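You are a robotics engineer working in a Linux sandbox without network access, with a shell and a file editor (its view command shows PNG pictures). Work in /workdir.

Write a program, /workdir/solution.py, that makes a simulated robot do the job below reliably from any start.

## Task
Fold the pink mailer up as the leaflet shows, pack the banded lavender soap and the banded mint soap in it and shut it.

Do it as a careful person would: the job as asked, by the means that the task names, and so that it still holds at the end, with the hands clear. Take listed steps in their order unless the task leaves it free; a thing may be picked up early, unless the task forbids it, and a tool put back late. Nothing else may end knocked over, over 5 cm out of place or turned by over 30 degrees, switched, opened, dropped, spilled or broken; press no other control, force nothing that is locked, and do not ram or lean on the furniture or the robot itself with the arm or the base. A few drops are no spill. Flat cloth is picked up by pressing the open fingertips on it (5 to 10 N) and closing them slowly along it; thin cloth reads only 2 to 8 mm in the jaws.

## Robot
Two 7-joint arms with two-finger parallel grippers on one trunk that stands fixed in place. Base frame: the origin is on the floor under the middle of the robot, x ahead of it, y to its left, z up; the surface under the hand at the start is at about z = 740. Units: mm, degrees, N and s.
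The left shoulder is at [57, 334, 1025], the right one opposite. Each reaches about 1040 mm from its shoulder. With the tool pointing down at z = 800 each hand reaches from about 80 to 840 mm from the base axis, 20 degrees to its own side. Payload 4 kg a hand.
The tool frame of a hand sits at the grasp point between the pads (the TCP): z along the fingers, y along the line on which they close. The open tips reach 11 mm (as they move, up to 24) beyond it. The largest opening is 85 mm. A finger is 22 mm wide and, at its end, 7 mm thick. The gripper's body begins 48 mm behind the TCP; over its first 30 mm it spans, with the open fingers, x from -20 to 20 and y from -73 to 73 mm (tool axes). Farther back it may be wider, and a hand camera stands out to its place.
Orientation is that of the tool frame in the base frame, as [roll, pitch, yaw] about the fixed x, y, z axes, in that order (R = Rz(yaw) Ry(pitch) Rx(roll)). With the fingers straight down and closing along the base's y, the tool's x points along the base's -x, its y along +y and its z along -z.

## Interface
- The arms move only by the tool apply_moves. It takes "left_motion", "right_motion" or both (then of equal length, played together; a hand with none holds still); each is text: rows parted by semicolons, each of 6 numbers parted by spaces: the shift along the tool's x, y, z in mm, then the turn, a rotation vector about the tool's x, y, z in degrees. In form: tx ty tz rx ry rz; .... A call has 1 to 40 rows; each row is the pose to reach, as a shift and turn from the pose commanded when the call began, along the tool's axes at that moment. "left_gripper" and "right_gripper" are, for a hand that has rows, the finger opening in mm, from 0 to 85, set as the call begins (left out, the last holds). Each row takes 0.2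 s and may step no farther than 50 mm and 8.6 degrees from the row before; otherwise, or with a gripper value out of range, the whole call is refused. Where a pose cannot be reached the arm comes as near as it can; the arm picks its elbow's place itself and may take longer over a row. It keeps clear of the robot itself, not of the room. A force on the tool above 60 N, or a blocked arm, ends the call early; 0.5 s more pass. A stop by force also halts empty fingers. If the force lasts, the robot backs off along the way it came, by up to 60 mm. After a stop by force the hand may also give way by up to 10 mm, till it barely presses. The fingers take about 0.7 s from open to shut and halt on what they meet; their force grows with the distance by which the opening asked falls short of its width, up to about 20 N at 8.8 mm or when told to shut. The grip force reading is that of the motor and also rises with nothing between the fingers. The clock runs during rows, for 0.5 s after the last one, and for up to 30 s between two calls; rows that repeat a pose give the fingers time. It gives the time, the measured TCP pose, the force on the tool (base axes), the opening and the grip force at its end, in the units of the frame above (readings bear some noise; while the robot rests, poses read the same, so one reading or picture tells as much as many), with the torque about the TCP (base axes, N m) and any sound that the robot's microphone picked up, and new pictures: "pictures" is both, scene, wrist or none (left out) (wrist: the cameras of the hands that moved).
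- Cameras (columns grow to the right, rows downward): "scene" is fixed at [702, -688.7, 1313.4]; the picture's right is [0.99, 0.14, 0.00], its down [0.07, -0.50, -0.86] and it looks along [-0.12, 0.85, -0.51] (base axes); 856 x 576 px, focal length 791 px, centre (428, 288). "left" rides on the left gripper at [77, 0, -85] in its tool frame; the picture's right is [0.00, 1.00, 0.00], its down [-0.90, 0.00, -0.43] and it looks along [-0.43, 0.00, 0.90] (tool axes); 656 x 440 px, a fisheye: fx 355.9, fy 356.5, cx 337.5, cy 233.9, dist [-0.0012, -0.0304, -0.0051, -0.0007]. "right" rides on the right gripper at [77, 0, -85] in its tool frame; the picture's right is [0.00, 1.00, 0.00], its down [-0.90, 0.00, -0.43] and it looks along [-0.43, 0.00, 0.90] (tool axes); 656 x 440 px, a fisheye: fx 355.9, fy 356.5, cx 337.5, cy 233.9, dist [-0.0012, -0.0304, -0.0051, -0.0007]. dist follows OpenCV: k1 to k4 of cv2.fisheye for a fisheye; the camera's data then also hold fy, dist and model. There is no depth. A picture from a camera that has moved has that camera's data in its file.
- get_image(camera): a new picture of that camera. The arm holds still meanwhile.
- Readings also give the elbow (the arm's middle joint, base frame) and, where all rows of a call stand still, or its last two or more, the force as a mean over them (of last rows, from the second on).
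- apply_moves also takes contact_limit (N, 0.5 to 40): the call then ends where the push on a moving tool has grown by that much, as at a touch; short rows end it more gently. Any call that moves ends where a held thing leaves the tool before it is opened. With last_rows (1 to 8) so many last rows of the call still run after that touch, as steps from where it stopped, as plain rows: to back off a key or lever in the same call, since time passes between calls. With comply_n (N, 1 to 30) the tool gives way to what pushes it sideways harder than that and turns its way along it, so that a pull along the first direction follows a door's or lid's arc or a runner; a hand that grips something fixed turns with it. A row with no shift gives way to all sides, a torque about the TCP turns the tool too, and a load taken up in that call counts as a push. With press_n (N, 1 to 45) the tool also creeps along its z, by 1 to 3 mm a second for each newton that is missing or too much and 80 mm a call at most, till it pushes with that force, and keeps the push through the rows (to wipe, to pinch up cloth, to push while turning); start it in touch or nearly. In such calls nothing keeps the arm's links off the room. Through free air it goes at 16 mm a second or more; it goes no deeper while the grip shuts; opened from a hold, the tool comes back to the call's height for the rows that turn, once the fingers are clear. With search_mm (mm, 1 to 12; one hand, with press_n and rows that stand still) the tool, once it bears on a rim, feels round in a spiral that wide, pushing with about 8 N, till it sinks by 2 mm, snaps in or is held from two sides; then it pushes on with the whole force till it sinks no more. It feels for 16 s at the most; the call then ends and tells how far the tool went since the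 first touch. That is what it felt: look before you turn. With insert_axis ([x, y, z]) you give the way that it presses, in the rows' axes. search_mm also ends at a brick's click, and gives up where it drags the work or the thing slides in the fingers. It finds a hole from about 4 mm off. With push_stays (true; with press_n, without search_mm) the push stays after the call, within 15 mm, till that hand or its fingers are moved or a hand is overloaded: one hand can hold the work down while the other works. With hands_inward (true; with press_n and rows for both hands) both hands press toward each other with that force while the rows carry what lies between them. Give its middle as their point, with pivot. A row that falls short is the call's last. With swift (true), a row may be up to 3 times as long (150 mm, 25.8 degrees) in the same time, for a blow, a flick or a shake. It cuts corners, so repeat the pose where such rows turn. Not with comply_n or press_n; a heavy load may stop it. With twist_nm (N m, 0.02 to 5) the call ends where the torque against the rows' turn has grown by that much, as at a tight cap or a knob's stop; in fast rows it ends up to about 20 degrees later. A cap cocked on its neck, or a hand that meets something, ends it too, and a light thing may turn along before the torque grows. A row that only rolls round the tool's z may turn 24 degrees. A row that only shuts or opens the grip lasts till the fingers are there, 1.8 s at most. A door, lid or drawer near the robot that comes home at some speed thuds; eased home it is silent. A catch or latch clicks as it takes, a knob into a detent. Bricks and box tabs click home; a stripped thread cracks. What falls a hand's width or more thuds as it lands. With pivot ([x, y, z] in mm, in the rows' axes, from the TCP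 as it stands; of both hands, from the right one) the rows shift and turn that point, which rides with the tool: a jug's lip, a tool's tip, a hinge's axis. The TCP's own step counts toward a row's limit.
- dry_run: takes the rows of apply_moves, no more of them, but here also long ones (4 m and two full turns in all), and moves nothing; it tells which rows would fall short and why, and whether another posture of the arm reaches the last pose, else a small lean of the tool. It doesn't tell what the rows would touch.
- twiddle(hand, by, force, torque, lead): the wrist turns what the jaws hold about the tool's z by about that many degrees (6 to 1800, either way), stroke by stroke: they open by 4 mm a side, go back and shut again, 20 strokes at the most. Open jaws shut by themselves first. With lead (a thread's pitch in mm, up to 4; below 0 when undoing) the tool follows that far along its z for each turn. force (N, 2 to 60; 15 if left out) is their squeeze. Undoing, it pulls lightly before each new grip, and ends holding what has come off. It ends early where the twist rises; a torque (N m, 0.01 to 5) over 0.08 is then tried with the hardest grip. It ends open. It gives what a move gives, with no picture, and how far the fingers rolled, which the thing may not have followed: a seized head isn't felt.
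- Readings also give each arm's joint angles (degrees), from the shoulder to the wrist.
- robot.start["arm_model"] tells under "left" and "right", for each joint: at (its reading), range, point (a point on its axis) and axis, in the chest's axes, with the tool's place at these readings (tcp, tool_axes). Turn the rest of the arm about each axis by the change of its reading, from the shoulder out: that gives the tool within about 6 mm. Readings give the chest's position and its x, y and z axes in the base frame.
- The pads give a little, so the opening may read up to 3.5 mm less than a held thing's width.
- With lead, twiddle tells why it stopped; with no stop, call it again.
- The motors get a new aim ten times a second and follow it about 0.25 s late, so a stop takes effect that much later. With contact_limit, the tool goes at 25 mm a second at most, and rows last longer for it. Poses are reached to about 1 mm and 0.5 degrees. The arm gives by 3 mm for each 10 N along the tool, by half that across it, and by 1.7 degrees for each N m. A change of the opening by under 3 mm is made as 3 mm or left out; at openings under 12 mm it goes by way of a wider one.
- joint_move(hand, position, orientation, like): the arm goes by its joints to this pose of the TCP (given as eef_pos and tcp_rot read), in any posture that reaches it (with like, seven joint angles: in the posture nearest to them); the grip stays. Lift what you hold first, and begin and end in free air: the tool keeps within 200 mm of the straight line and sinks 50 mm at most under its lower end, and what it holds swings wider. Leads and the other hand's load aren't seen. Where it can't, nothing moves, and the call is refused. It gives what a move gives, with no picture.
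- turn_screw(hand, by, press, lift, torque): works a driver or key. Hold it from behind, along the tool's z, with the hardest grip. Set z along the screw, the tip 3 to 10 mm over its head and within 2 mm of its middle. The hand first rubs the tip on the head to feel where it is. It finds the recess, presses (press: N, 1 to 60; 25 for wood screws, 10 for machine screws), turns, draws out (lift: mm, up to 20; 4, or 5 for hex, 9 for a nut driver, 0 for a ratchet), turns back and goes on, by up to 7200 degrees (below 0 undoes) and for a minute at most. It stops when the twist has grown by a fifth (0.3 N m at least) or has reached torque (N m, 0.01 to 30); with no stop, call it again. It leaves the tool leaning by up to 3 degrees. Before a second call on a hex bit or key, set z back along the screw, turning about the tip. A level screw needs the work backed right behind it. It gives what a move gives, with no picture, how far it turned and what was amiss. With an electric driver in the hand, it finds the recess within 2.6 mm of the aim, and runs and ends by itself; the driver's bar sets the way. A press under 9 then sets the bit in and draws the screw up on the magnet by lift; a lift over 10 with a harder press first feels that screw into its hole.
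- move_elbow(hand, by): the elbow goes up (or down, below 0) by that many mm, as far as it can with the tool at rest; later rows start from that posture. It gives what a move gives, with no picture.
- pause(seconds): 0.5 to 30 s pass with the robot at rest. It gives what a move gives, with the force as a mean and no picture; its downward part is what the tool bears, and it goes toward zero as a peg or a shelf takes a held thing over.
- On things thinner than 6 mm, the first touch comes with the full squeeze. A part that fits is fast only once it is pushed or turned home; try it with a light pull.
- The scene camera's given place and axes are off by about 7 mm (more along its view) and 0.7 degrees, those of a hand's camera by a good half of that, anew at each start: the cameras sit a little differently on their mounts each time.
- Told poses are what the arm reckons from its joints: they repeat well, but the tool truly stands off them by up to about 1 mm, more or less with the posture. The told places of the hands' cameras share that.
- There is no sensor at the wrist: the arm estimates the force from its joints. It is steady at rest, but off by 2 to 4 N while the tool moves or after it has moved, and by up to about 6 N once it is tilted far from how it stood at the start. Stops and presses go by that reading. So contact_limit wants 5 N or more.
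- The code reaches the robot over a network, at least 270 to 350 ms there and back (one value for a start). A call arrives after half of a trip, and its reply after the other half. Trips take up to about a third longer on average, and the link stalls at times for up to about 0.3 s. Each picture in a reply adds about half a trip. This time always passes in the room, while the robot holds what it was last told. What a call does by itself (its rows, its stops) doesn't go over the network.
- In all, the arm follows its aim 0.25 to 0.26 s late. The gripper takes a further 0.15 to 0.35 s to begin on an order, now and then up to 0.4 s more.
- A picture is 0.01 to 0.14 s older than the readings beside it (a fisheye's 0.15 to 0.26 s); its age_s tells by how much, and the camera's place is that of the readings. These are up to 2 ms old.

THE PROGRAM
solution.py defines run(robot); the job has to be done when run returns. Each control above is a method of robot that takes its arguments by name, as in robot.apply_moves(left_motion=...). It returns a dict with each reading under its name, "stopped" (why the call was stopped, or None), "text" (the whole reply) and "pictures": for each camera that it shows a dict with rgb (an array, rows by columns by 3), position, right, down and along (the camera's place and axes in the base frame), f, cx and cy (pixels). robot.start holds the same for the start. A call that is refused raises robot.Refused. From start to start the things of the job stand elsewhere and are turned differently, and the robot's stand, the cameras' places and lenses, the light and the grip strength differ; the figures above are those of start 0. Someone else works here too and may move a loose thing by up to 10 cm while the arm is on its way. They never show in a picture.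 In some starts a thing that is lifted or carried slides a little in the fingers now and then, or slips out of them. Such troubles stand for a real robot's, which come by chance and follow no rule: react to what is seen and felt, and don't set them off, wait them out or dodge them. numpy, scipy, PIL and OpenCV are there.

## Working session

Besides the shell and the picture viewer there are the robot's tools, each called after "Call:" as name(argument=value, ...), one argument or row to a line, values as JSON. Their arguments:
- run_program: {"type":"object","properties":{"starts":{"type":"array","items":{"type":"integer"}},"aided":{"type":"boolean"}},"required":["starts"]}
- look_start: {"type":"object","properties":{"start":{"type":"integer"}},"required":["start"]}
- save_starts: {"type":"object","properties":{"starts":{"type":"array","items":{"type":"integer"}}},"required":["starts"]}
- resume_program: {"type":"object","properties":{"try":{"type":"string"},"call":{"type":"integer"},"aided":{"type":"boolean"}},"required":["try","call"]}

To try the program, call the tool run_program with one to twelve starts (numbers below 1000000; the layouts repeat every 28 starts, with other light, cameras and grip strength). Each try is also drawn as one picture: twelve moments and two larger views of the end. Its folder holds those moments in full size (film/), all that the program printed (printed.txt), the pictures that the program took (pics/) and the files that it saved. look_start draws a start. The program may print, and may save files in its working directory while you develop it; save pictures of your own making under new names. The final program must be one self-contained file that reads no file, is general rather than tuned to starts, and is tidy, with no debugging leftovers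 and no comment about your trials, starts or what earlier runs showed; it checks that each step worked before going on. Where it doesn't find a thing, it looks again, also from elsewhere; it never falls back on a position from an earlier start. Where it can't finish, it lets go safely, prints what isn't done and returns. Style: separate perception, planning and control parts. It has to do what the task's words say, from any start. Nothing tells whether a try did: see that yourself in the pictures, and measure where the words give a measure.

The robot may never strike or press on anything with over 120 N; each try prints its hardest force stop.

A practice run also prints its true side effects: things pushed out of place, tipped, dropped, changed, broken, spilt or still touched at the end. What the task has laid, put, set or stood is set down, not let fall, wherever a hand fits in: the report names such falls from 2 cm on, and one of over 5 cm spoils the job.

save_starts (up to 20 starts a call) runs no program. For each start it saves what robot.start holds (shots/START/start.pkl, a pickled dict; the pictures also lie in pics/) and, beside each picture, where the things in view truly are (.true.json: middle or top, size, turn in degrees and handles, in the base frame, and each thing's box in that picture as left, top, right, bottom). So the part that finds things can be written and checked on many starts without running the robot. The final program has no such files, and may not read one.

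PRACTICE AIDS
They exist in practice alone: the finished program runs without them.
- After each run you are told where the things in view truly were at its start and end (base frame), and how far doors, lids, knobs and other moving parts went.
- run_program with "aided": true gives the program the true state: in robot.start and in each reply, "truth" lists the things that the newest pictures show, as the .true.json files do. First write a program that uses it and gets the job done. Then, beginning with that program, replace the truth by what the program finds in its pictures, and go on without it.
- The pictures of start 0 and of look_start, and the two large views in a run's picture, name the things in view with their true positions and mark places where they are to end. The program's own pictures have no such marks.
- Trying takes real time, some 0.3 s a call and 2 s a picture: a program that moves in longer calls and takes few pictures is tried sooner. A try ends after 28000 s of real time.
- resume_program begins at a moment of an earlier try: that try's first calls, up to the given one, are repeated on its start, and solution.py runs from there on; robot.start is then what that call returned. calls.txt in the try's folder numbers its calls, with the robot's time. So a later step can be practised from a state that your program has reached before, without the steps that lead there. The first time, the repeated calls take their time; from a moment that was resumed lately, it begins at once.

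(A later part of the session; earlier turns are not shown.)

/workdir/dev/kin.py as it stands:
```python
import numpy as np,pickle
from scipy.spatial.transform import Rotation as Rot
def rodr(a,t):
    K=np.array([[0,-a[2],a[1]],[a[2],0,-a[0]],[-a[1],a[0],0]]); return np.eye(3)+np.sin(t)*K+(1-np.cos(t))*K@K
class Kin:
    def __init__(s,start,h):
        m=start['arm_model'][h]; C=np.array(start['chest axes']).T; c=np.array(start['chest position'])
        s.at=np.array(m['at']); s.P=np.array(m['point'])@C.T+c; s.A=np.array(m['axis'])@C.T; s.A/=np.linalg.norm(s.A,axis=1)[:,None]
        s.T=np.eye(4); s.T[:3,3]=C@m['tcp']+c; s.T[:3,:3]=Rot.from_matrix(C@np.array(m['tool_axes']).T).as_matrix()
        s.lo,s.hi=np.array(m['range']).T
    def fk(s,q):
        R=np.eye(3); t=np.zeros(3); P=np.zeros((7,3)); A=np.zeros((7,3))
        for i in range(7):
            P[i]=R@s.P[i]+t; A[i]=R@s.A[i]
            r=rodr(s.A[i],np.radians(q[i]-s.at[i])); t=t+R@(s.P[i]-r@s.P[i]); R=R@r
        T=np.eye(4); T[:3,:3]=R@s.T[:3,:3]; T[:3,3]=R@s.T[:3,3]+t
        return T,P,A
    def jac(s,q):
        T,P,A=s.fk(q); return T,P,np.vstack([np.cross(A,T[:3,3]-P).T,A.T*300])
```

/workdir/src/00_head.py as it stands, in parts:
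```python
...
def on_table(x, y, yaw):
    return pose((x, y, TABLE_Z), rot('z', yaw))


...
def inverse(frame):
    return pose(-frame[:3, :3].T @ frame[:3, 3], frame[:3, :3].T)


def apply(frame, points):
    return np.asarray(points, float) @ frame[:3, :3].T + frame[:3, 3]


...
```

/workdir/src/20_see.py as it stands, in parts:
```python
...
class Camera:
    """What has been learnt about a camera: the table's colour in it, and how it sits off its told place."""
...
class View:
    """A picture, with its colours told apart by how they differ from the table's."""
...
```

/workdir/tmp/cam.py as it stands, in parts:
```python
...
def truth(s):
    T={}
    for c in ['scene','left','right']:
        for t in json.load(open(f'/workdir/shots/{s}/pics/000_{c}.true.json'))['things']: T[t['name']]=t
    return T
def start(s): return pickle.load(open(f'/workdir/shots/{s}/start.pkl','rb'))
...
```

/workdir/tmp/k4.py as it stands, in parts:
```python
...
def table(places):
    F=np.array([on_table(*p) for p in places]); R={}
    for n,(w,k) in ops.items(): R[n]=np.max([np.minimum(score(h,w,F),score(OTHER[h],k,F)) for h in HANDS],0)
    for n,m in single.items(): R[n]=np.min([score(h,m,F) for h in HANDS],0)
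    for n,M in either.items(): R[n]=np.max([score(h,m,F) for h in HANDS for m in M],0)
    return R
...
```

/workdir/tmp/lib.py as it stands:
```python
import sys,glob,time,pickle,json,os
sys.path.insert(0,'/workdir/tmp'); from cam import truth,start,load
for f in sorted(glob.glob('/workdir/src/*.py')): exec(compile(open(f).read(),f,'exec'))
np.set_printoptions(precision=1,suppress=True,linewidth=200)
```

```bash
cd /workdir && cat dev/sim.py; cat tmp/k4.py; ls; nproc
```

```text
"""My own rough replica of card, hands and arm kinematics, with the robot's interface."""
import numpy as np, mujoco, pickle, cv2, sys
from scipy.spatial.transform import Rotation as Rot
sys.path.insert(0,'/workdir/dev')
from kin import Kin
def reach(w):
    y=37-(85-w)/2; return 11+np.sqrt(57.5**2-y*y)-44
def rect(x0,x1,y0,y1): return [(x0,y0),(x1,y0),(x1,y1),(x0,y1)]
def panels():
    P=[('',None,None,None,rect(-88,88,-54,54),0),('front wall','',(0,-54),(-1,0),rect(-85,85,-118.5,-54),220),('back wall','',(0,54),(1,0),rect(-85,85,54,119),220),
       ('lid','back wall',(0,119),(1,0),rect(-77,77,119,223.5),200),
       ('tuck flap','lid',(0,223.5),(1,0),[(-71.5,223.5),(71.5,223.5),(71.5,262),(66,276),(51.5,282),(-51.5,282),(-66,276),(-71.5,262)],143)]
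    for s,n in((1,'right '),(-1,'left ')):
        m=lambda L,t=1:[(s*x,t*y) for x,y in L]
        ear=[(85,57.8),(131,57.8),(135,60),(135,100),(110,114.5),(85,117)]
        P+=[(n+'outer wall','',(88*s,0),(0,-s),m(rect(88,153.2,-54.5,54.5)),108),(n+'wall top',n+'outer wall',(153.2*s,0),(0,-s),m(rect(153.2,160.1,-53,53)),104),
            (n+'inner wall',n+'wall top',(160.1*s,0),(0,-s),m([(160.1,-51),(222,-48.5),(222,48.5),(160.1,51)]),102),
            (n+'front ear','front wall',(85*s,-86.8),(0,-s),m(ear,-1),60),(n+'back ear','back wall',(85*s,86.8),(0,-s),m(ear),60),
            (n+'lid wing','lid',(77*s,170),(0,-s),m([(77,121),(97,127),(114,137),(126,151),(132,167),(132,198),(77,217.5)]),80)]
    return P
def f3(v,k=1e-3): return ' '.join('%.6f'%(x*k) for x in v)
def build(M,soaps):
    P=panels(); asset=''
    def body(name,org):
        nonlocal asset
        n,par,piv,ax,poly,L=next(p for p in P if p[0]==name); o=np.array(piv or (0,0),float); q=np.array(poly,float)-o
        asset+='<mesh name="m%s" vertex="%s"/>'%(n,' '.join(f3((x,y,z)) for x,y in q for z in(-1.5,1.5)))
        g='<geom name="c:%s" type="mesh" mesh="m%s" density="170" class="card"/>'%(n,n)
        if len(poly)==4 and poly[0][1]==poly[1][1]: g='<geom name="c:%s" type="box" pos="%s" size="%s" density="170" class="card"/>'%(n,f3([*q.mean(0),0]),f3([*np.ptp(q,axis=0)/2,1.5]))
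        kids=''.join(body(p[0],o) for p in P if p[1]==name)
        if par is None: return '<body name="b" pos="%s" quat="%s"><freejoint/>%s%s</body>'%(f3(M[:3,3]+(0,0,1.5)),f3(Rot.from_matrix(M[:3,:3]).as_quat(scalar_first=True),1),g,kids)
        return '<body name="b%s" pos="%s"><joint name="%s" axis="%s" range="-60 170" armature="2e-5" damping="%g" solreflimit="0.004 1"/>%s%s</body>'%(n,f3([*(o-org),0]),n,f3([*ax,0],1),2e-5*L,g,kids)
    card=body('',None); hands=''
    for h in('left','right'):
        def box(n,x0,x1,y0,y1,z0,z1): return '<geom name="%s:%s" type="box" pos="%s" size="%s" class="hand"/>'%(h,n,f3(((x0+x1)/2,(y0+y1)/2,(z0+z1)/2)),f3((abs(x1-x0)/2,abs(y1-y0)/2,abs(z1-z0)/2)))
        def cyl(n,r,z0,z1): return '<geom name="%s:%s" type="cylinder" pos="%s" size="%s" class="hand"/>'%(h,n,f3((0,0,(z0+z1)/2)),f3((r,abs(z1-z0)/2)))
        fing=''
        for s in(1,-1):
            asset+='<mesh name="l%s%d" vertex="%s"/>'%(h,s,' '.join(f3((x,s*y,z)) for x in(-14,14) for y,z in((4,-38),(20,-38),(31,-48),(46,-72),(30,-72),(4,-50))))
            fing+='<body name="%s%d"><joint name="%s%d" type="slide" axis="0 %d 0" range="0 0.045" solreflimit="0.004 1" damping="60" armature="0.3"/><inertial pos="0 0 0" mass="0.05" diaginertia="1e-5 1e-5 1e-5"/>%s<geom name="%s:link%d" type="mesh" mesh="l%s%d" class="hand"/></body>'%(h,s,h,s,s,box('pad%d'%s,-11,11,0,s*7.5,-38,0),h,s,h,s)
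        asset+='<mesh name="k%s" vertex="%s"/>'%(h,' '.join(f3((x,s*y,z)) for x in(-19,19) for s in(1,-1) for y,z in((45,-48),(64,-60),(64,-78),(40,-90))))
        hands+='<body name="%s" gravcomp="1"><freejoint name="%s"/><inertial pos="0 0 0" mass="2" diaginertia="0.02 0.02 0.02"/>%s<geom name="%s:knuckles" type="mesh" mesh="k%s" class="hand"/>%s</body>'%(h,h,fing,h,h,
            cyl('base',38,-90,-165)+cyl('wrist',44,-165,-330)+box('camera',66,99,-14,14,-84,-118)+box('stalk',30,70,-6,6,-105,-130)+box('module',30,82,-46,46,-140,-168)+box('plug',-53,-35,-18,18,-85,-128))
    sp=''.join('<body name="s%s" pos="%s" euler="0 0 %f"><freejoint/><geom name="s:%s" type="box" size="0.039 0.025 0.0095" mass="0.07" class="card"/></body>'%(n,f3(c),y,n) for n,c,y in soaps)
    return '''<mujoco><option timestep="0.001" integrator="implicitfast" cone="elliptic" impratio="5" noslip_iterations="4"><flag multiccd="enable"/></option>
<default><geom solref="0.003 1" solimp="0.98 0.999 0.0005"/><default class="card"><geom friction="0.4"/></default><default class="hand"><geom friction="0.55" mass="0"/></default></default>
<asset>%s</asset><worldbody><geom name="table" type="plane" pos="0 0 0.74" size="3 3 1" friction="0.4"/>%s%s%s</worldbody>
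<contact><exclude body1="left1" body2="left-1"/><exclude body1="right1" body2="right-1"/></contact></mujoco>'''%(asset,card,hands,sp)
def pose(p,R):
    T=np.eye(4); T[:3,:3]=R; T[:3,3]=p; return T
def segdist(a,b,c,d):
    t=np.linspace(0,1,12)[:,None]; return np.linalg.norm((a+(b-a)*t)[:,None]-(c+(d-c)*t)[None],axis=2).min()
class Refused(Exception): pass
class Sim:
    Refused=Refused
    def __init__(s,x,y,yaw,start=22,soaps=(),physics=True,stiff=1.0,bias=None,preset={}):
        S=pickle.load(open('/workdir/shots/%d/start.pkl'%start,'rb')); s.physics=physics; s.stiff=stiff
        s.m=m=mujoco.MjModel.from_xml_string(build(pose((x,y,740),Rot.from_euler('z',yaw,degrees=True).as_matrix()),soaps)); s.d=mujoco.MjData(m)
        s.P=[p for p in panels() if p[1] is not None]; s.qa=np.array([m.joint(p[0]).qposadr[0] for p in s.P]); s.da=np.array([m.joint(p[0]).dofadr[0] for p in s.P]); s.len=np.array([p[5] for p in s.P]); s.top=np.zeros(len(s.P))
        s.H=('left','right'); s.K={h:Kin(S,h) for h in s.H}; s.q={h:np.array(S[h+'_joint angles']) for h in s.H}; s.cmd={h:s.K[h].fk(s.q[h])[0] for h in s.H}
        s.w={h:85. for h in s.H}; s.aim=dict(s.w); s.F={h:np.zeros(3) for h in s.H}; s.soaps=soaps; s.seen={}; s.worst={}; s.calls=0; s.t=0; s.latched=set(); s.bias=bias or {h:np.zeros(3) for h in s.H}
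        for i,p in enumerate(s.P):
            v=preset.get(''.join(w[0] for w in p[0].split()).upper())
            if v: s.top[i]=v; s.d.qpos[s.qa[i]]=np.radians(min(90,.53*v-7+.0006*v*v) if 'top' not in p[0] and 'inner' not in p[0] and 'outer' not in p[0] else 90)
        for h in s.H:
            s.put(h)
            for k in(1,-1): s.d.joint(h+str(k)).qpos=0.0425
        s.run(s.cmd,0.1); s.start=s.reply(); s.start.update({k:S[k] for k in('arm_model','chest axes','chest position')})
    def put(s,h):
        j=s.d.joint(h); j.qpos[:3]=(s.cmd[h][:3,3]+s.bias[h])/1000; j.qpos[3:]=Rot.from_matrix(s.cmd[h][:3,:3]).as_quat(scalar_first=True); j.qvel[:]=0
    def warn(s,key,val,txt):
        if key not in s.seen or val>s.seen[key][0]: s.seen[key]=(val,txt)
    def arms(s,G):
        pts={}
        for h in s.H:
            K=s.K[h]; q=s.q[h]
            for i in range(6):
                T,P,J=K.jac(q); e=np.r_[G[h][:3,3]-T[:3,3],Rot.from_matrix(G[h][:3,:3]@T[:3,:3].T).as_rotvec()*300]
                if np.linalg.norm(e)<0.1: break
                q=q+np.degrees(J.T@np.linalg.solve(J@J.T+25*np.eye(6),e))
            s.q[h]=q; pts[h]=P; mg=np.minimum(q-K.lo,K.hi-q); j=mg.argmin()
            if mg[j]<8: s.warn((h,'lim',j),-mg[j],'%s j%d=%.0f'%(h,j+1,q[j]))
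            sg=np.hypot(q[5],.4*(q[4]%180-90))
            if sg<12: s.warn((h,'sing'),-sg,'%s sing=%.0f'%(h,sg))
            if np.linalg.norm(e)>1: s.warn((h,'reach'),np.linalg.norm(e),'%s short %.0f'%(h,np.linalg.norm(e)))
            dp=min(segdist(P[a],P[b],np.array([0,0,700.]),np.array([0,0,1900.])) for a,b in((1,3),(3,5),(5,6)))
            if dp<115: s.warn((h,'pole'),-dp,'%s pole %.0f'%(h,dp))
        for h in s.H: pts[h]=np.vstack([pts[h],G[h][:3,3]-150*G[h][:3,2]])
        L=((1,3),(3,5),(5,7)); da=min(segdist(pts['left'][a],pts['left'][b],pts['right'][c],pts['right'][d]) for a,b in L for c,d in L)
        if da<105: s.warn('arms',-da,'arms %.0f'%da)
    def run(s,G,dur):
        m,d=s.m,s.d; n=int(dur/0.004) ; A=dict(s.cmd); s.t+=dur
        for t in(.5,1): s.arms({h:pose(A[h][:3,3]*(1-t)+G[h][:3,3]*t,A[h][:3,:3]@Rot.from_rotvec(Rot.from_matrix(A[h][:3,:3].T@G[h][:3,:3]).as_rotvec()*t).as_matrix()) for h in s.H})
        s.cmd=dict(G)
        if not s.physics:
            for h in s.H: s.put(h); s.w[h]=s.aim[h]
            mujoco.mj_forward(m,d); return
        Q={h:Rot.from_matrix(A[h][:3,:3])*Rot.from_rotvec(Rot.from_matrix(A[h][:3,:3].T@G[h][:3,:3]).as_rotvec()*np.arange(1,n+1)[:,None]/n) for h in s.H}; Q={h:Q[h].as_quat(scalar_first=True) for h in s.H}
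        J={h:m.joint(h) for h in s.H}; e=np.zeros(3)
        for h in s.H:
            a=J[h].dofadr[0]; m.dof_damping[a:a+3]=90; m.dof_damping[a+3:a+6]=1.2
        for i in range(n):
            t=(i+1)/n
            for h in s.H:
                qa,a=J[h].qposadr[0],J[h].dofadr[0]; R=d.xmat[J[h].bodyid[0]].reshape(3,3)
                dp=(A[h][:3,3]*(1-t)+G[h][:3,3]*t+s.bias[h])/1000-d.qpos[qa:qa+3]; F=1600*dp+1200*R[:,2]*(R[:,2]@dp)
                mujoco.mju_subQuat(e,Q[h][i],d.qpos[qa+3:qa+7]); d.qfrc_applied[a:a+3]=F+(0,0,0.98); d.qfrc_applied[a+3:a+6]=34*e; s.F[h]=-F
                s.w[h]+=np.clip(s.aim[h]-(8.8 if s.aim[h]==0 else 0)-s.w[h],-.5,.5); f1,f2=d.joint(h+'1'),d.joint(h+'-1'); w=(f1.qpos[0]+f2.qpos[0])*1000
                g=np.clip((max(s.w[h],-8.8)-w)*2.3,-20,20); c=(f2.qpos[0]-f1.qpos[0])*8000
                f1.qfrc_applied[0]=g+c; f2.qfrc_applied[0]=g-c
                for k in('1','-1'): m.body(h+k).pos[2]=reach(np.clip(w,0,85))/1000
            th=np.degrees(d.qpos[s.qa]); s.top=np.maximum(s.top,th); rest=np.maximum(0,.53*s.top-7+.0006*s.top**2); top=np.maximum(s.top,13)
            k=s.stiff*s.len*1e-3*np.minimum(top/15,1)*(1+top/500)/(top-rest)
            m.jnt_stiffness[m.dof_jntid[s.da]]=np.degrees(k); m.qpos_spring[s.qa]=np.radians(rest)
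            s.latch(th)
            mujoco.mj_step(m,d,4)
            if i%12==0: s.contacts()
    def latch(s,th):
        a={p[0]:t for p,t in zip(s.P,th)}
        for n in('left ','right '):
            if n not in s.latched and a[n+'outer wall']>80 and a[n+'wall top']+a[n+'inner wall']>174: s.latched.add(n)
            if n in s.latched:
                for i,p in enumerate(s.P):
                    if p[0] in(n+'outer wall',n+'wall top',n+'inner wall'): s.m.qpos_spring[s.qa[i]]=np.pi/2; s.m.jnt_stiffness[s.m.dof_jntid[s.da[i]]]=8
        if len(s.latched)==2:
            for i,p in enumerate(s.P):
                if p[0] in('front wall','back wall'): s.m.qpos_spring[s.qa[i]]=np.radians(getattr(s,'bw',89)); s.m.jnt_stiffness[s.m.dof_jntid[s.da[i]]]=6
    def contacts(s,show=False):
        m,d=s.m,s.d; f=np.zeros(6); tot={}
        for i in range(d.ncon):
            c=d.contact[i]; a,b=sorted((m.geom(c.geom1).name,m.geom(c.geom2).name)); mujoco.mj_contactForce(m,d,i,f); tot[a,b]=tot.get((a,b),0)+f[0]
        for (a,b),v in tot.items():
            hand=[x for x in(a,b) if x.startswith(s.H)]
            if show and v>0.2 and not(b=='table' and not hand): print('      %s | %s %.1f'%(a,b,v))
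            if v>0.2 and hand and(len(hand)==2 or 'pad' not in hand[0] or v>40): s.warn((a,b),v,'%s|%s %.1fN'%(a,b,v))
    def gaps(s):
        m,d=s.m,s.d
        G={h:[g for g in range(m.ngeom) if m.geom(g).name.startswith(h)] for h in s.H}
        v,a,b=min((mujoco.mj_geomDistance(m,d,a,b,0.03,None),a,b) for a in G['left'] for b in G['right'])
        if v<0.01: s.warn('gap',-v,'gap %s|%s %.0f'%(m.geom(a).name,m.geom(b).name,v*1000))
    def reply(s):
        d=s.d; o={'time_s':s.t,'stopped':None,'text':'time_s','pictures':{}}; mujoco.mj_forward(s.m,d)
        for h in s.H:
            b=d.body(h); o.update({h+'_eef_pos':b.xpos*1000-s.bias[h],h+'_tcp_rot':Rot.from_matrix(b.xmat.reshape(3,3)).as_euler('xyz',degrees=True),h+'_force':s.F[h],h+'_joint angles':s.q[h].copy(),
                h+'_grip_width':(d.joint(h+'1').qpos[0]+d.joint(h+'-1').qpos[0])*1000})
        def thing(n,b):
            R=b.xmat.reshape(3,3); return {'name':n,'centre':b.xpos*1000,'yaw':np.degrees(np.arctan2(R[1,0],R[0,0])),'tilt':np.degrees(np.arccos(min(1,R[2,2])))}
        o['truth']=[thing('pink mailer',d.body('b'))]+[{'name':'pink mailer '+p[0],'now':np.degrees(d.qpos[a]),'pivot':d.body('b'+p[0]).xpos*1000} for p,a in zip(s.P,s.qa)]+[thing(n,d.body('s'+n)) for n,_,_ in s.soaps]
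        if s.seen: print('    ! [%d]'%s.calls,'; '.join(t for v,t in s.seen.values())); s.seen={}
        return o
    def apply_moves(s,**kw):
        s.calls+=1; rows={}
        for h in s.H:
            if kw.get(h+'_motion'):
                v=np.array([r.split() for r in kw[h+'_motion'].split(';')],float); rows[h]=[s.cmd[h]@pose(r[:3],Rot.from_rotvec(r[3:],degrees=True).as_matrix()) for r in v]
            if kw.get(h+'_gripper') is not None: s.aim[h]=kw[h+'_gripper']
        for i in range(len(next(iter(rows.values())))): s.run({h:rows[h][i] if h in rows else s.cmd[h] for h in s.H},0.2); s.gaps()
        s.run(s.cmd,0.5 if s.aim==s.w else 0.8); return s.reply()
    def joint_move(s,hand,position,orientation,like):
        s.calls+=1; old=s.cmd[hand]; s.cmd[hand]=pose(position,Rot.from_euler('xyz',orientation,degrees=True).as_matrix()); s.carry(old,s.cmd[hand]); s.q[hand]=np.array(like); s.put(hand); s.run(s.cmd,0.1); s.gaps(); return s.reply()
    def carry(s,A,B):
        for n,_,_ in s.soaps:
            b=s.d.body('s'+n)
            if np.linalg.norm(b.xpos*1000-A[:3,3])<35:
                T=B@np.linalg.inv(A)@pose(b.xpos*1000,b.xmat.reshape(3,3)); a=s.m.jnt_qposadr[s.m.body('s'+n).jntadr[0]]
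                s.d.qpos[a:a+3]=T[:3,3]/1000; s.d.qpos[a+3:a+7]=Rot.from_matrix(T[:3,:3]).as_quat(scalar_first=True)
    def pause(s,seconds): s.calls+=1; s.run(s.cmd,0.2); s.t+=seconds; return s.reply()
    def get_image(s,camera): s.calls+=1; return s.reply()
    def draw(s,views=((200,30),(-90,0),(180,0),(-90,90)),k=1.25,size=(380,330),c=None):
        """orthographic views (azimuth of the viewer and elevation, mailer frame)"""
        m,d=s.m,s.d; b=d.body('b'); yaw=np.arctan2(b.xmat[3],b.xmat[0]); out=[]
        from scipy.spatial import ConvexHull
        for az,el in getattr(s,"views",None) or views:
            a,e=np.radians(az)+yaw,np.radians(el); v=np.array([np.cos(a)*np.cos(e),np.sin(a)*np.cos(e),np.sin(e)]); r=np.array([-np.sin(a),np.cos(a),0]); u=np.cross(v,r)
            im=np.full((size[1],size[0],3),235,np.uint8); zb=np.full(im.shape[:2],-1e9); o=b.xpos*1000+b.xmat.reshape(3,3)@np.array(c or(0,0,70))
            for g in range(1,m.ngeom):
                z=m.geom_size[g]; t=m.geom_type[g]; n=m.geom(g).name
                if t==7: i=m.geom_dataid[g]; V=m.mesh_vert[m.mesh_vertadr[i]:][:m.mesh_vertnum[i]]
                elif t==6: V=np.array([(x,y,w) for x in(-1,1) for y in(-1,1) for w in(-1,1)])*z
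                else: V=np.array([(z[0]*np.cos(p),z[0]*np.sin(p),w*z[1]) for p in np.arange(12)*np.pi/6 for w in(-1,1)])
                V=((V@d.geom_xmat[g].reshape(3,3).T+d.geom_xpos[g])*1000-o)@np.array([r,-u,v]).T*k+(size[0]/2,size[1]/2,0)
                col=np.array((170,150,245) if n[0]=='c' else (90,200,90) if n[0]=='s' else (200,130,80) if n[0]=='l' else (120,120,120))*(1.0 if 'ear' not in n and 'wing' not in n and 'pad' not in n else .75)
                H=ConvexHull(V,qhull_options='QJ')
                for tri,eq in zip(H.simplices,H.equations):
                    if eq[2]<0.02: continue
                    mk=np.zeros(im.shape[:2],np.uint8); cv2.fillConvexPoly(mk,np.round(V[tri,:2]*16).astype(np.int32),1,8,4); yy,xx=np.nonzero(mk)
                    zz=np.minimum(-(eq[0]*xx+eq[1]*yy+eq[3])/eq[2],V[tri,2].max()); ok=zz>zb[yy,xx]; zb[yy[ok],xx[ok]]=zz[ok]; im[yy[ok],xx[ok]]=col*(0.62+0.38*(eq[:3]@(0.4,-0.5,0.77)))
            out.append(im)
        return np.hstack(out)
import pickle,time,sys
for f in('00_head','05_card','10_hand','30_arm','40_strokes','50_route'): exec(open('/workdir/src/%s.py'%f).read())
np.set_printoptions(precision=0,suppress=True,linewidth=200)
class NoRoom:
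    def clearance(s,balls,radii): return np.full(balls.shape[:-2],500.)
S=pickle.load(open('/workdir/shots/22/start.pkl','rb')); P=Planner(S,NoRoom())
def score(h,moves,F):
    p=poses_of(moves,h); p=key_poses([raised(p[0],60)]+p,90,28)
    return P.work_scores(h,F[:,None]@p)[1].max(1)
fw,bw,pi,sw,rim,sg=FrontWall(),BackWall(),Pinch(),SideWall(),hold_on_rim(),SoapGrip(22,90)
hp=lambda o:sum([k.down+k.up for k in o.holds],[])
ops={'front':(fw.lift+fw.crease,hp(fw)),'back':(bw.lift+bw.crease,hp(bw))}
single={'pinch':pi.close+pi.up,'earB':fold_ear(1),'earF':fold_ear(-1),'side':sw.lift+sw.roll+sw.close+sw.seat,'rim':rim.down,'wing':fold_wing()}
L=[Lid(c,t) for c in(0,180) for t in(10,35)]
either={'nudge':[right_back_wall()],'tuck':[fold_tuck(0),fold_tuck(180)],'lid':[l.tuck+l.press for l in L],'soap':[g.lower+g.let_go for g in(sg,SoapGrip(5,90),SoapGrip(10,-90))]}
def table(places):
    F=np.array([on_table(*p) for p in places]); R={}
    for n,(w,k) in ops.items(): R[n]=np.max([np.minimum(score(h,w,F),score(OTHER[h],k,F)) for h in HANDS],0)
    for n,m in single.items(): R[n]=np.min([score(h,m,F) for h in HANDS],0)
    for n,M in either.items(): R[n]=np.max([score(h,m,F) for h in HANDS for m in M],0)
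    return R
if __name__=='__main__':
    xs=np.arange(340,661,40); ys=np.arange(0,-501,-100); ws=np.arange(-150,-44,15)
    places=[(x,y,w) for y in ys for w in ws for x in xs]
    t=time.time(); R=table(places); print(time.time()-t,len(places)); pickle.dump((places,R),open('/workdir/tmp/k4.pkl','wb'))
    names=list(R); A=np.array([R[n] for n in names]).reshape(len(names),len(ys),len(ws),len(xs)); ab='FBpEesrwntlo'
    print(' '*10,'  '.join('%3d'%x for x in xs))
    for i,y in enumerate(ys):
        for j,w in enumerate(ws):
            f=lambda a,o:' '.join('%3.0f%s'%(a[:,k].min(),ab[o+a[:,k].argmin()]) if a[:,k].min()>-5 else '   .' for k in range(len(xs)))
            if max(A[:3,i,j].min(0).max(),A[2:,i,j].min(0).max())>0: print('%4d %4d '%(y,w),f(A[:3,i,j],0),'|',f(A[2:,i,j],2))
dev
keep
m
mk
pics
runs
shots
solution.py
src
start0
tmp
2
```

View /workdir/start0/pics/000_scene.png

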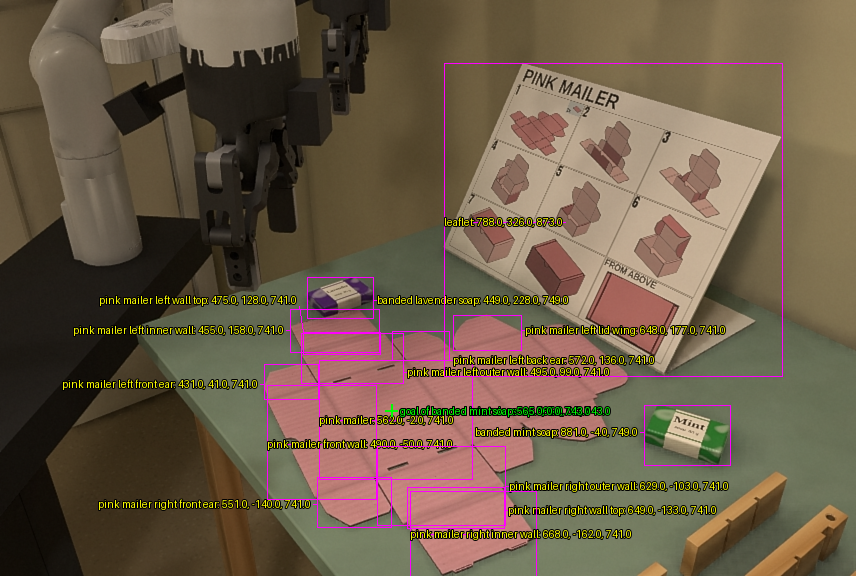

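```bash
cd /workdir && cat tmp/cam.py tmp/top.py dev/mont.py; ls runs shots shots/0 shots/0/pics; python3 - <<'E'
exec(open('/workdir/tmp/lib.py').read())
for s in range(28):
    T=truth(s); m=T['pink mailer']; M=on_table(*m['centre'][:2],m['yaw'])
    out='%2d M(%4d %4d %4d)'%(s,*m['centre'][:2],m['yaw'])
    for n,t in T.items():
        if n.startswith('pink'): continue
        c=np.array(t.get('centre',t.get('top',[0,0,0]))); l=apply(inverse(M),c)
        out+=' | %s %d,%d'%(''.join(w[:3] for w in n.split()[-2:]),*l[:2])
    print(out)
E
```

```text
import numpy as np, cv2, json, pickle
def project(cam,P):
    P=np.asarray(P,float)
    Rm=np.array([cam['right'],cam['down'],cam['along']])
    q=(P-np.array(cam['position']))@Rm.T
    if cam.get('model')=='fisheye':
        r=np.hypot(q[...,0],q[...,1]); th=np.arctan2(r,q[...,2]); k=cam['dist']
        td=th*(1+k[0]*th**2+k[1]*th**4+k[2]*th**6+k[3]*th**8); s=td/np.maximum(r,1e-9)
        uv=np.stack([cam['f']*q[...,0]*s+cam['cx'],cam['fy']*q[...,1]*s+cam['cy']],-1)
        uv[th>1.25]=-1000
        return uv
    uv=np.stack([cam['f']*q[...,0]/q[...,2]+cam['cx'],cam['f']*q[...,1]/q[...,2]+cam['cy']],-1)
    uv[q[...,2]<=0]=-1000
    return uv
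def ortho(cam,P):
    uv=project(cam,P).astype(np.float32)
    return cv2.remap(np.ascontiguousarray(cam['rgb']),uv[...,0],uv[...,1],cv2.INTER_LINEAR)
def truth(s):
    T={}
    for c in ['scene','left','right']:
        for t in json.load(open(f'/workdir/shots/{s}/pics/000_{c}.true.json'))['things']: T[t['name']]=t
    return T
def start(s): return pickle.load(open(f'/workdir/shots/{s}/start.pkl','rb'))
def load(path):
    d=json.load(open(path[:-4]+'.json')); d['rgb']=cv2.imread(path)[...,::-1].copy(); return d
import sys; sys.path.insert(0,'/workdir/tmp')
from cam import *
def top(s,k=4.5):
    S=start(s); c=dict(S['pictures']['scene']); T=truth(s)
    m=T['pink mailer']; y0=int(round(m['centre'][1]/100)*100*0.6)
    xs=np.arange(1150,0,-k); ys=np.arange(y0+650,y0-650,-k)
    P=np.stack(np.broadcast_arrays(xs[:,None],ys[None,:],740.),-1)
    im=ortho(c,P).astype(float)
    im=np.clip(im*1.5,0,255).astype(np.uint8)[...,::-1].copy()
    px=lambda x,y:(int((ys[0]-y)/k),int((xs[0]-x)/k))
    for x in range(200,1100,200): cv2.line(im,px(x,ys[0]),px(x,ys[-1]),(120,120,120),1)
    for y in range(-1200,1200,200): cv2.line(im,px(xs[0],y),px(xs[-1],y),(255,255,255) if y==0 else (120,120,120),1)
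    for n,t in T.items():
        if n.startswith('pink mailer '): continue
        a=np.radians(t['yaw']); R=np.array([[np.cos(a),-np.sin(a)],[np.sin(a),np.cos(a)]])
        q=np.array([[1,1],[1,-1],[-1,-1],[-1,1]])*np.array(t['size'][:2])/2@R.T+t['centre'][:2]
        cv2.polylines(im,[np.array([px(*p) for p in q])],True,(0,255,255),1)
    cv2.putText(im,'%d: %d,%d y%d'%(s,*m['centre'][:2],m['yaw']),(2,14),0,0.45,(0,255,0),1)
    return im
if __name__=='__main__':
    L=[int(a) for a in sys.argv[1:]]
    ims=[top(s) for s in L]; ims+=[0*ims[0]]*(-len(ims)%5)
    cv2.imwrite('/workdir/tmp/a.png',np.vstack([np.hstack(ims[i:i+5]) for i in range(0,len(ims),5)]))
#!/usr/bin/env python3
"""mont.py run cols scale glob...  -> tmp/a.png"""
import sys,glob,cv2,numpy as np,os
run=sys.argv[1]; cols=int(sys.argv[2]); W=int(sys.argv[3])
d=sorted(glob.glob('/workdir/runs/%s*'%run))[-1] if run!='last' else max(glob.glob('/workdir/runs/*'),key=os.path.getmtime)
fs=[]
for g in sys.argv[4:]:
    if ':' in g:
        g,a,b=g.split(':'); fs+=sorted(glob.glob(d+'/'+g))[int(a) if a else None:int(b) if b else None]
    else: fs+=sorted(glob.glob(d+'/'+g))
H=int(W*0.672); ims=[]
for f in fs:
    im=cv2.imread(f); h,w=im.shape[:2]; k=min(W/w,H/h); im=cv2.resize(im,(int(w*k),int(h*k)),interpolation=cv2.INTER_AREA if k<1 else cv2.INTER_CUBIC)
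    im=cv2.copyMakeBorder(im,0,H-im.shape[0],0,W-im.shape[1],0)
    ims.append(cv2.putText(im,os.path.basename(f)[:-4],(4,16),0,0.55,(0,255,255),1))
ims+=[0*ims[0]]*(-len(ims)%cols)
cv2.imwrite('/workdir/tmp/a.png',np.vstack([np.hstack(ims[i:i+cols]) for i in range(0,len(ims),cols)]))
print(d,len(fs))
runs:
003_start2
004_start2
005_start2
006_start2
007_start2
008_start2
009_start10
010_start10
011_start10
012_start10
013_start10
014_start22
015_start22
016_start22
017_start22
018_start22
019_start22
020_start22
021_start22
022_start22
023_start22
024_start22
025_start22
026_start22
027_start22
028_start22
029_start22
030_start22
031_start22
032_start22
033_start22
034_start22

shots:
0
1
10
100
101
102
103
104
105
106
107
108
109
11
110
111
112
113
114
115
116
117
118
119
12
13
14
15
16
17
18
19
2
20
21
22
23
24
25
26
27
3
4
5
6
7
8
9

shots/0:
pics
start.pkl

shots/0/pics:
000_left.json
000_left.png
000_left.true.json
000_right.json
000_right.png
000_right.true.json
000_scene.json
000_scene.png
000_scene.true.json
 0 M( 562   -2  -56) | lavsoa -253,34 | minsoa 180,263 | lea -145,370
 1 M( 580 -161  -43) | lavsoa -323,246 | minsoa 208,324
 2 M( 403  -70  -88) | lavsoa -321,54 | minsoa 164,277 | mouwal 265,-47 | mouwal 377,68
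 3 M( 570   -5  -39) | lavsoa -229,188 | minsoa 220,93 | lea -7,408
 4 M( 554  -45  -70) | lavsoa -303,102 | minsoa 181,163
 5 M( 552  -52  -60) | lavsoa -219,237 | minsoa 239,228
 6 M( 576  -24  -58) | lavsoa -248,206 | minsoa 232,209
 7 M( 596  -62  -63) | lavsoa -307,61 | minsoa 227,157
 8 M( 430  -81  -85) | lavsoa -282,163 | minsoa 186,303 | mouwal 318,132
 9 M( 356 -108  -92) | lavsoa -355,84 | minsoa 142,242 | mouwal 274,143 | mouwal 332,90
10 M( 519    8  -70) | lavsoa -268,99 | minsoa 275,247
11 M( 510  -92  -48) | lavsoa -197,161 | minsoa 318,157
12 M( 617 -165  -61) | lavsoa -259,118 | minsoa 170,265
13 M( 579   48  -24) | lavsoa -173,218 | minsoa 316,92
14 M( 572   15  -28) | lavsoa -170,215 | minsoa 272,94
15 M( 572    7  -47) | lavsoa -261,162 | minsoa 161,211 | lea -49,391
16 M( 624 -133  -39) | lavsoa -291,174 | minsoa 234,86
17 M( 595  -34  -40) | lavsoa -185,131 | minsoa 256,113
18 M( 570   -1  -49) | lavsoa -221,112 | minsoa 209,212
19 M( 455 -587  -44) | lavsoa -110,330 | minsoa 265,71
20 M( 366  -92  -62) | lavsoa -202,293 | minsoa 257,137 | mouwal 236,-183 | mouwal 388,-128
21 M( 558  363    9) | lavsoa -182,219 | minsoa 342,170 | lea 118,422
22 M( 391   85  -86) | lavsoa -174,248 | minsoa 380,266 | clabar 696,-147 | mouwal 483,60 | moubas 710,59 | mouwal 419,-55
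23 M( 356  -12  -66) | lavsoa -171,250 | minsoa 268,131
24 M( 674   11  103) | lavsoa 248,54 | minsoa -32,-221
25 M( 520  -45  -66) | lavsoa -203,248 | minsoa 219,239
26 M( 405 -385  -91) | lavsoa -158,145 | minsoa 335,295 | mouwal 449,142
27 M( 603 -130  -16) | lavsoa -144,239 | minsoa 295,27
```

```bash
cd /workdir && python3 tmp/top.py 0 1 13 16 27 19 21 24 26 9 && python3 - <<'E'
exec(open('/workdir/tmp/lib.py').read())
print({(truth(s)['pink mailer']['centre'][2],truth(s)['banded mint soap']['centre'][2]) for s in list(range(28))+list(range(100,120))})
print(truth(0)['leaflet']); print(truth(0)['banded mint soap'])
for s in (0,19,21,24,26): S=start(s); print(s,S['left_eef_pos'],S['right_eef_pos'],np.array(S['pictures']['scene']['position']))
E
```

```text
{(741.0, 749.0)}
{'name': 'leaflet', 'centre': [788.0, 326.0, 873.0], 'size': [420.0, 193.0, 265.0], 'yaw': -44.0, 'tilt': 0, 'foot_top_z': [740.0, 1005.0], 'box': [483, 201, 715, 516]}
{'name': 'banded mint soap', 'centre': [881.0, -4.0, 749.0], 'size': [78.0, 50.0, 19.0], 'yaw': -21.0, 'tilt': 0, 'foot_top_z': [740.0, 759.0], 'box': [421, 356, 463, 401]}
0 [464.2, 282.4, 1017.1] [510.2, -189.7, 1045.2] [ 702.  -688.7 1313.4]
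19 [374.3, -38.7, 1004.6] [471.9, -586.0, 1041.9] [  243.2 -1135.3  1329.9]
21 [441.2, 623.1, 1020.2] [373.3, 48.1, 1015.0] [1111.4   99.3 1551.2]
24 [501.7, 211.4, 1053.8] [525.1, -140.4, 1018.1] [ 705.1 -841.8 1719.2]
26 [375.6, -4.0, 993.9] [443.1, -608.1, 1047.9] [  374.2 -1140.4  1395.3]
```

View /workdir/tmp/a.png

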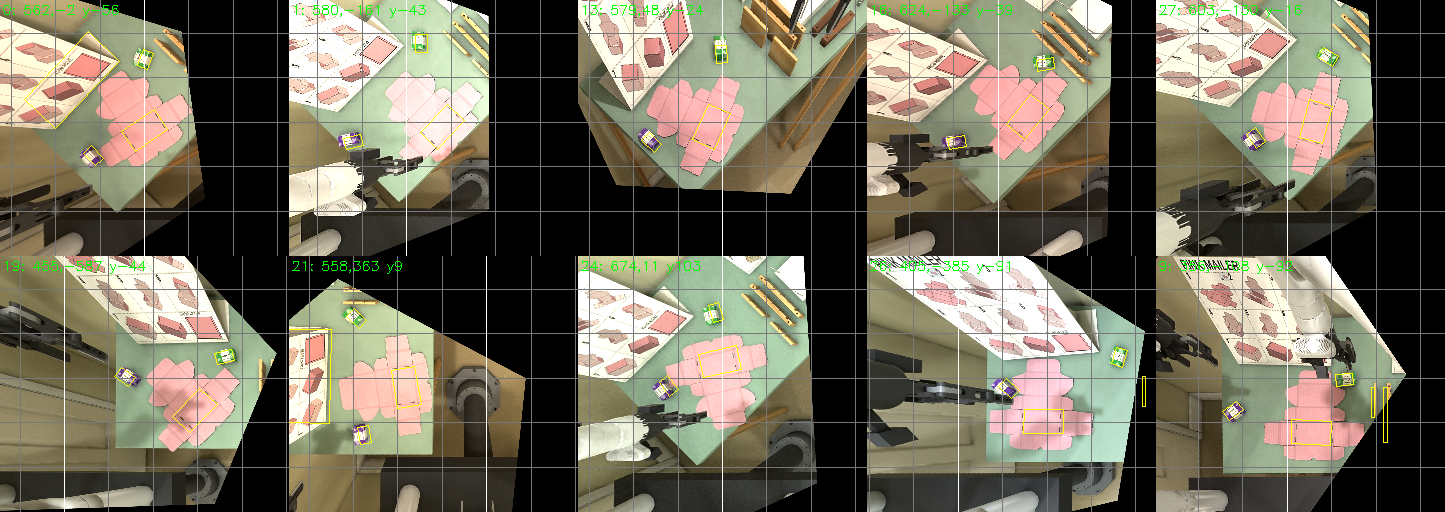

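```bash
cd /workdir && python3 - <<'E'
exec(open('/workdir/tmp/lib.py').read())
S=start(24); ims=[]
for c,p in S['pictures'].items():
    C=Camera(c); v=View(p,C); print(c,np.round(C.cast*100))
    im=cv2.resize(p['rgb'][...,::-1],(480,322)); m=np.zeros_like(p['rgb']); m[v.table]=(0,160,0); m[v.pinkness>0]=(160,100,255)
    ims.append(np.vstack([im,cv2.resize(m,(480,322))]))
cv2.imwrite('tmp/a.png',np.hstack(ims))
for s in list(range(28))+list(range(100,120)):
    S=start(s); o=''
    for c,p in S['pictures'].items():
        C=Camera(c); v=View(p,C); o+=' %s %.2f'%(np.round(C.cast*100),v.table.mean())
    print(s,o,end=' ;' if s%2==0 else '\n')
E
```

```text
scene [-18. -19.]
right [ -8. -23.]
left [-20. -22.]
0  [ -6. -23.] 0.21 [-14. -18.] 0.22 [ -5. -22.] 0.31 ;1  [-11. -19.] 0.25 [-16. -15.] 0.22 [-14. -14.] 0.34
2  [-14. -16.] 0.26 [-14. -16.] 0.36 [-12. -18.] 0.31 ;3  [-13. -16.] 0.25 [ -9. -18.] 0.23 [-10. -16.] 0.32
4  [-19. -16.] 0.20 [-14. -22.] 0.19 [-18. -17.] 0.33 ;5  [-14. -21.] 0.22 [-11. -19.] 0.21 [ -9. -18.] 0.20
6  [ -7. -23.] 0.21 [ -3. -24.] 0.22 [-13. -19.] 0.27 ;7  [-15. -19.] 0.18 [-13. -20.] 0.19 [ -8. -22.] 0.30
8  [ -8. -25.] 0.22 [ -7. -26.] 0.41 [ -8. -25.] 0.33 ;9  [-12. -19.] 0.21 [ -9. -22.] 0.34 [-11. -19.] 0.33
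10  [-10. -24.] 0.11 [-12. -21.] 0.20 [-10. -21.] 0.23 ;11  [-19. -16.] 0.16 [-14. -18.] 0.18 [-15. -18.] 0.25
12  [-12. -20.] 0.18 [-12. -19.] 0.25 [ -7. -19.] 0.23 ;13  [-10. -18.] 0.20 [-13. -14.] 0.22 [-14. -16.] 0.22
14  [-13. -25.] 0.20 [-12. -24.] 0.20 [-10. -25.] 0.23 ;15  [ -7. -23.] 0.18 [-10. -21.] 0.26 [ -5. -22.] 0.31
16  [ -7. -20.] 0.17 [-12. -17.] 0.23 [-12. -20.] 0.31 ;17  [-12. -20.] 0.21 [ -7. -24.] 0.19 [ -9. -24.] 0.26
18  [-17. -18.] 0.23 [-17. -15.] 0.24 [-13. -18.] 0.30 ;19  [-15. -21.] 0.23 [-14. -21.] 0.34 [-16. -19.] 0.14
20  [-12. -23.] 0.26 [ -8. -25.] 0.36 [-14. -22.] 0.30 ;21  [ -8. -26.] 0.21 [-11. -24.] 0.10 [ -6. -28.] 0.33
22  [-12. -22.] 0.10 [ -6. -23.] 0.39 [-10. -20.] 0.24 ;23  [ -9. -23.] 0.20 [-10. -21.] 0.34 [ -9. -22.] 0.25
24  [-18. -19.] 0.20 [ -8. -23.] 0.24 [-20. -22.] 0.00 ;25  [ -5. -22.] 0.19 [ -9. -17.] 0.19 [ -9. -21.] 0.26
26  [-19. -11.] 0.29 [ -9. -15.] 0.41 [ -8. -14.] 0.11 ;27  [-13. -19.] 0.23 [-15. -16.] 0.20 [-10. -19.] 0.21
100  [-12. -21.] 0.21 [-12. -21.] 0.20 [-11. -20.] 0.29 ;101  [-11. -18.] 0.23 [-11. -16.] 0.23 [-11. -16.] 0.26
102  [-10. -23.] 0.18 [ -8. -24.] 0.24 [ -7. -23.] 0.25 ;103  [-13. -19.] 0.14 [ -8. -23.] 0.34 [-10. -21.] 0.13
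104  [ -8. -27.] 0.18 [-11. -25.] 0.35 [ -9. -28.] 0.30 ;105  [ -9. -28.] 0.22 [ -7. -26.] 0.10 [-11. -22.] 0.28
106  [ -8. -21.] 0.23 [ -8. -20.] 0.38 [ -9. -21.] 0.21 ;107  [-12. -23.] 0.16 [-11. -22.] 0.34 [-13. -21.] 0.26
108  [-11. -22.] 0.18 [-14. -21.] 0.22 [-12. -18.] 0.30 ;109  [-10. -20.] 0.19 [ -8. -24.] 0.18 [-10. -18.] 0.27
110  [-10. -21.] 0.19 [ -6. -24.] 0.30 [-12. -19.] 0.12 ;111  [-14. -22.] 0.22 [-14. -19.] 0.19 [-11. -20.] 0.23
112  [-11. -23.] 0.24 [-11. -23.] 0.22 [-14. -21.] 0.30 ;113  [-12. -20.] 0.20 [-14. -19.] 0.21 [ -7. -20.] 0.29
114  [-12. -17.] 0.20 [ -6. -25.] 0.39 [-17. -18.] 0.28 ;115  [-13. -17.] 0.22 [-11. -18.] 0.23 [-18. -12.] 0.30
116  [-13. -19.] 0.20 [ -9. -21.] 0.18 [ -9. -20.] 0.32 ;117  [-10. -24.] 0.17 [-13. -20.] 0.26 [ -7. -19.] 0.19
118  [-11. -22.] 0.21 [-10. -20.] 0.22 [-14. -21.] 0.29 ;119  [ -9. -24.] 0.21 [ -1. -27.] 0.20 [-13. -19.] 0.27
```

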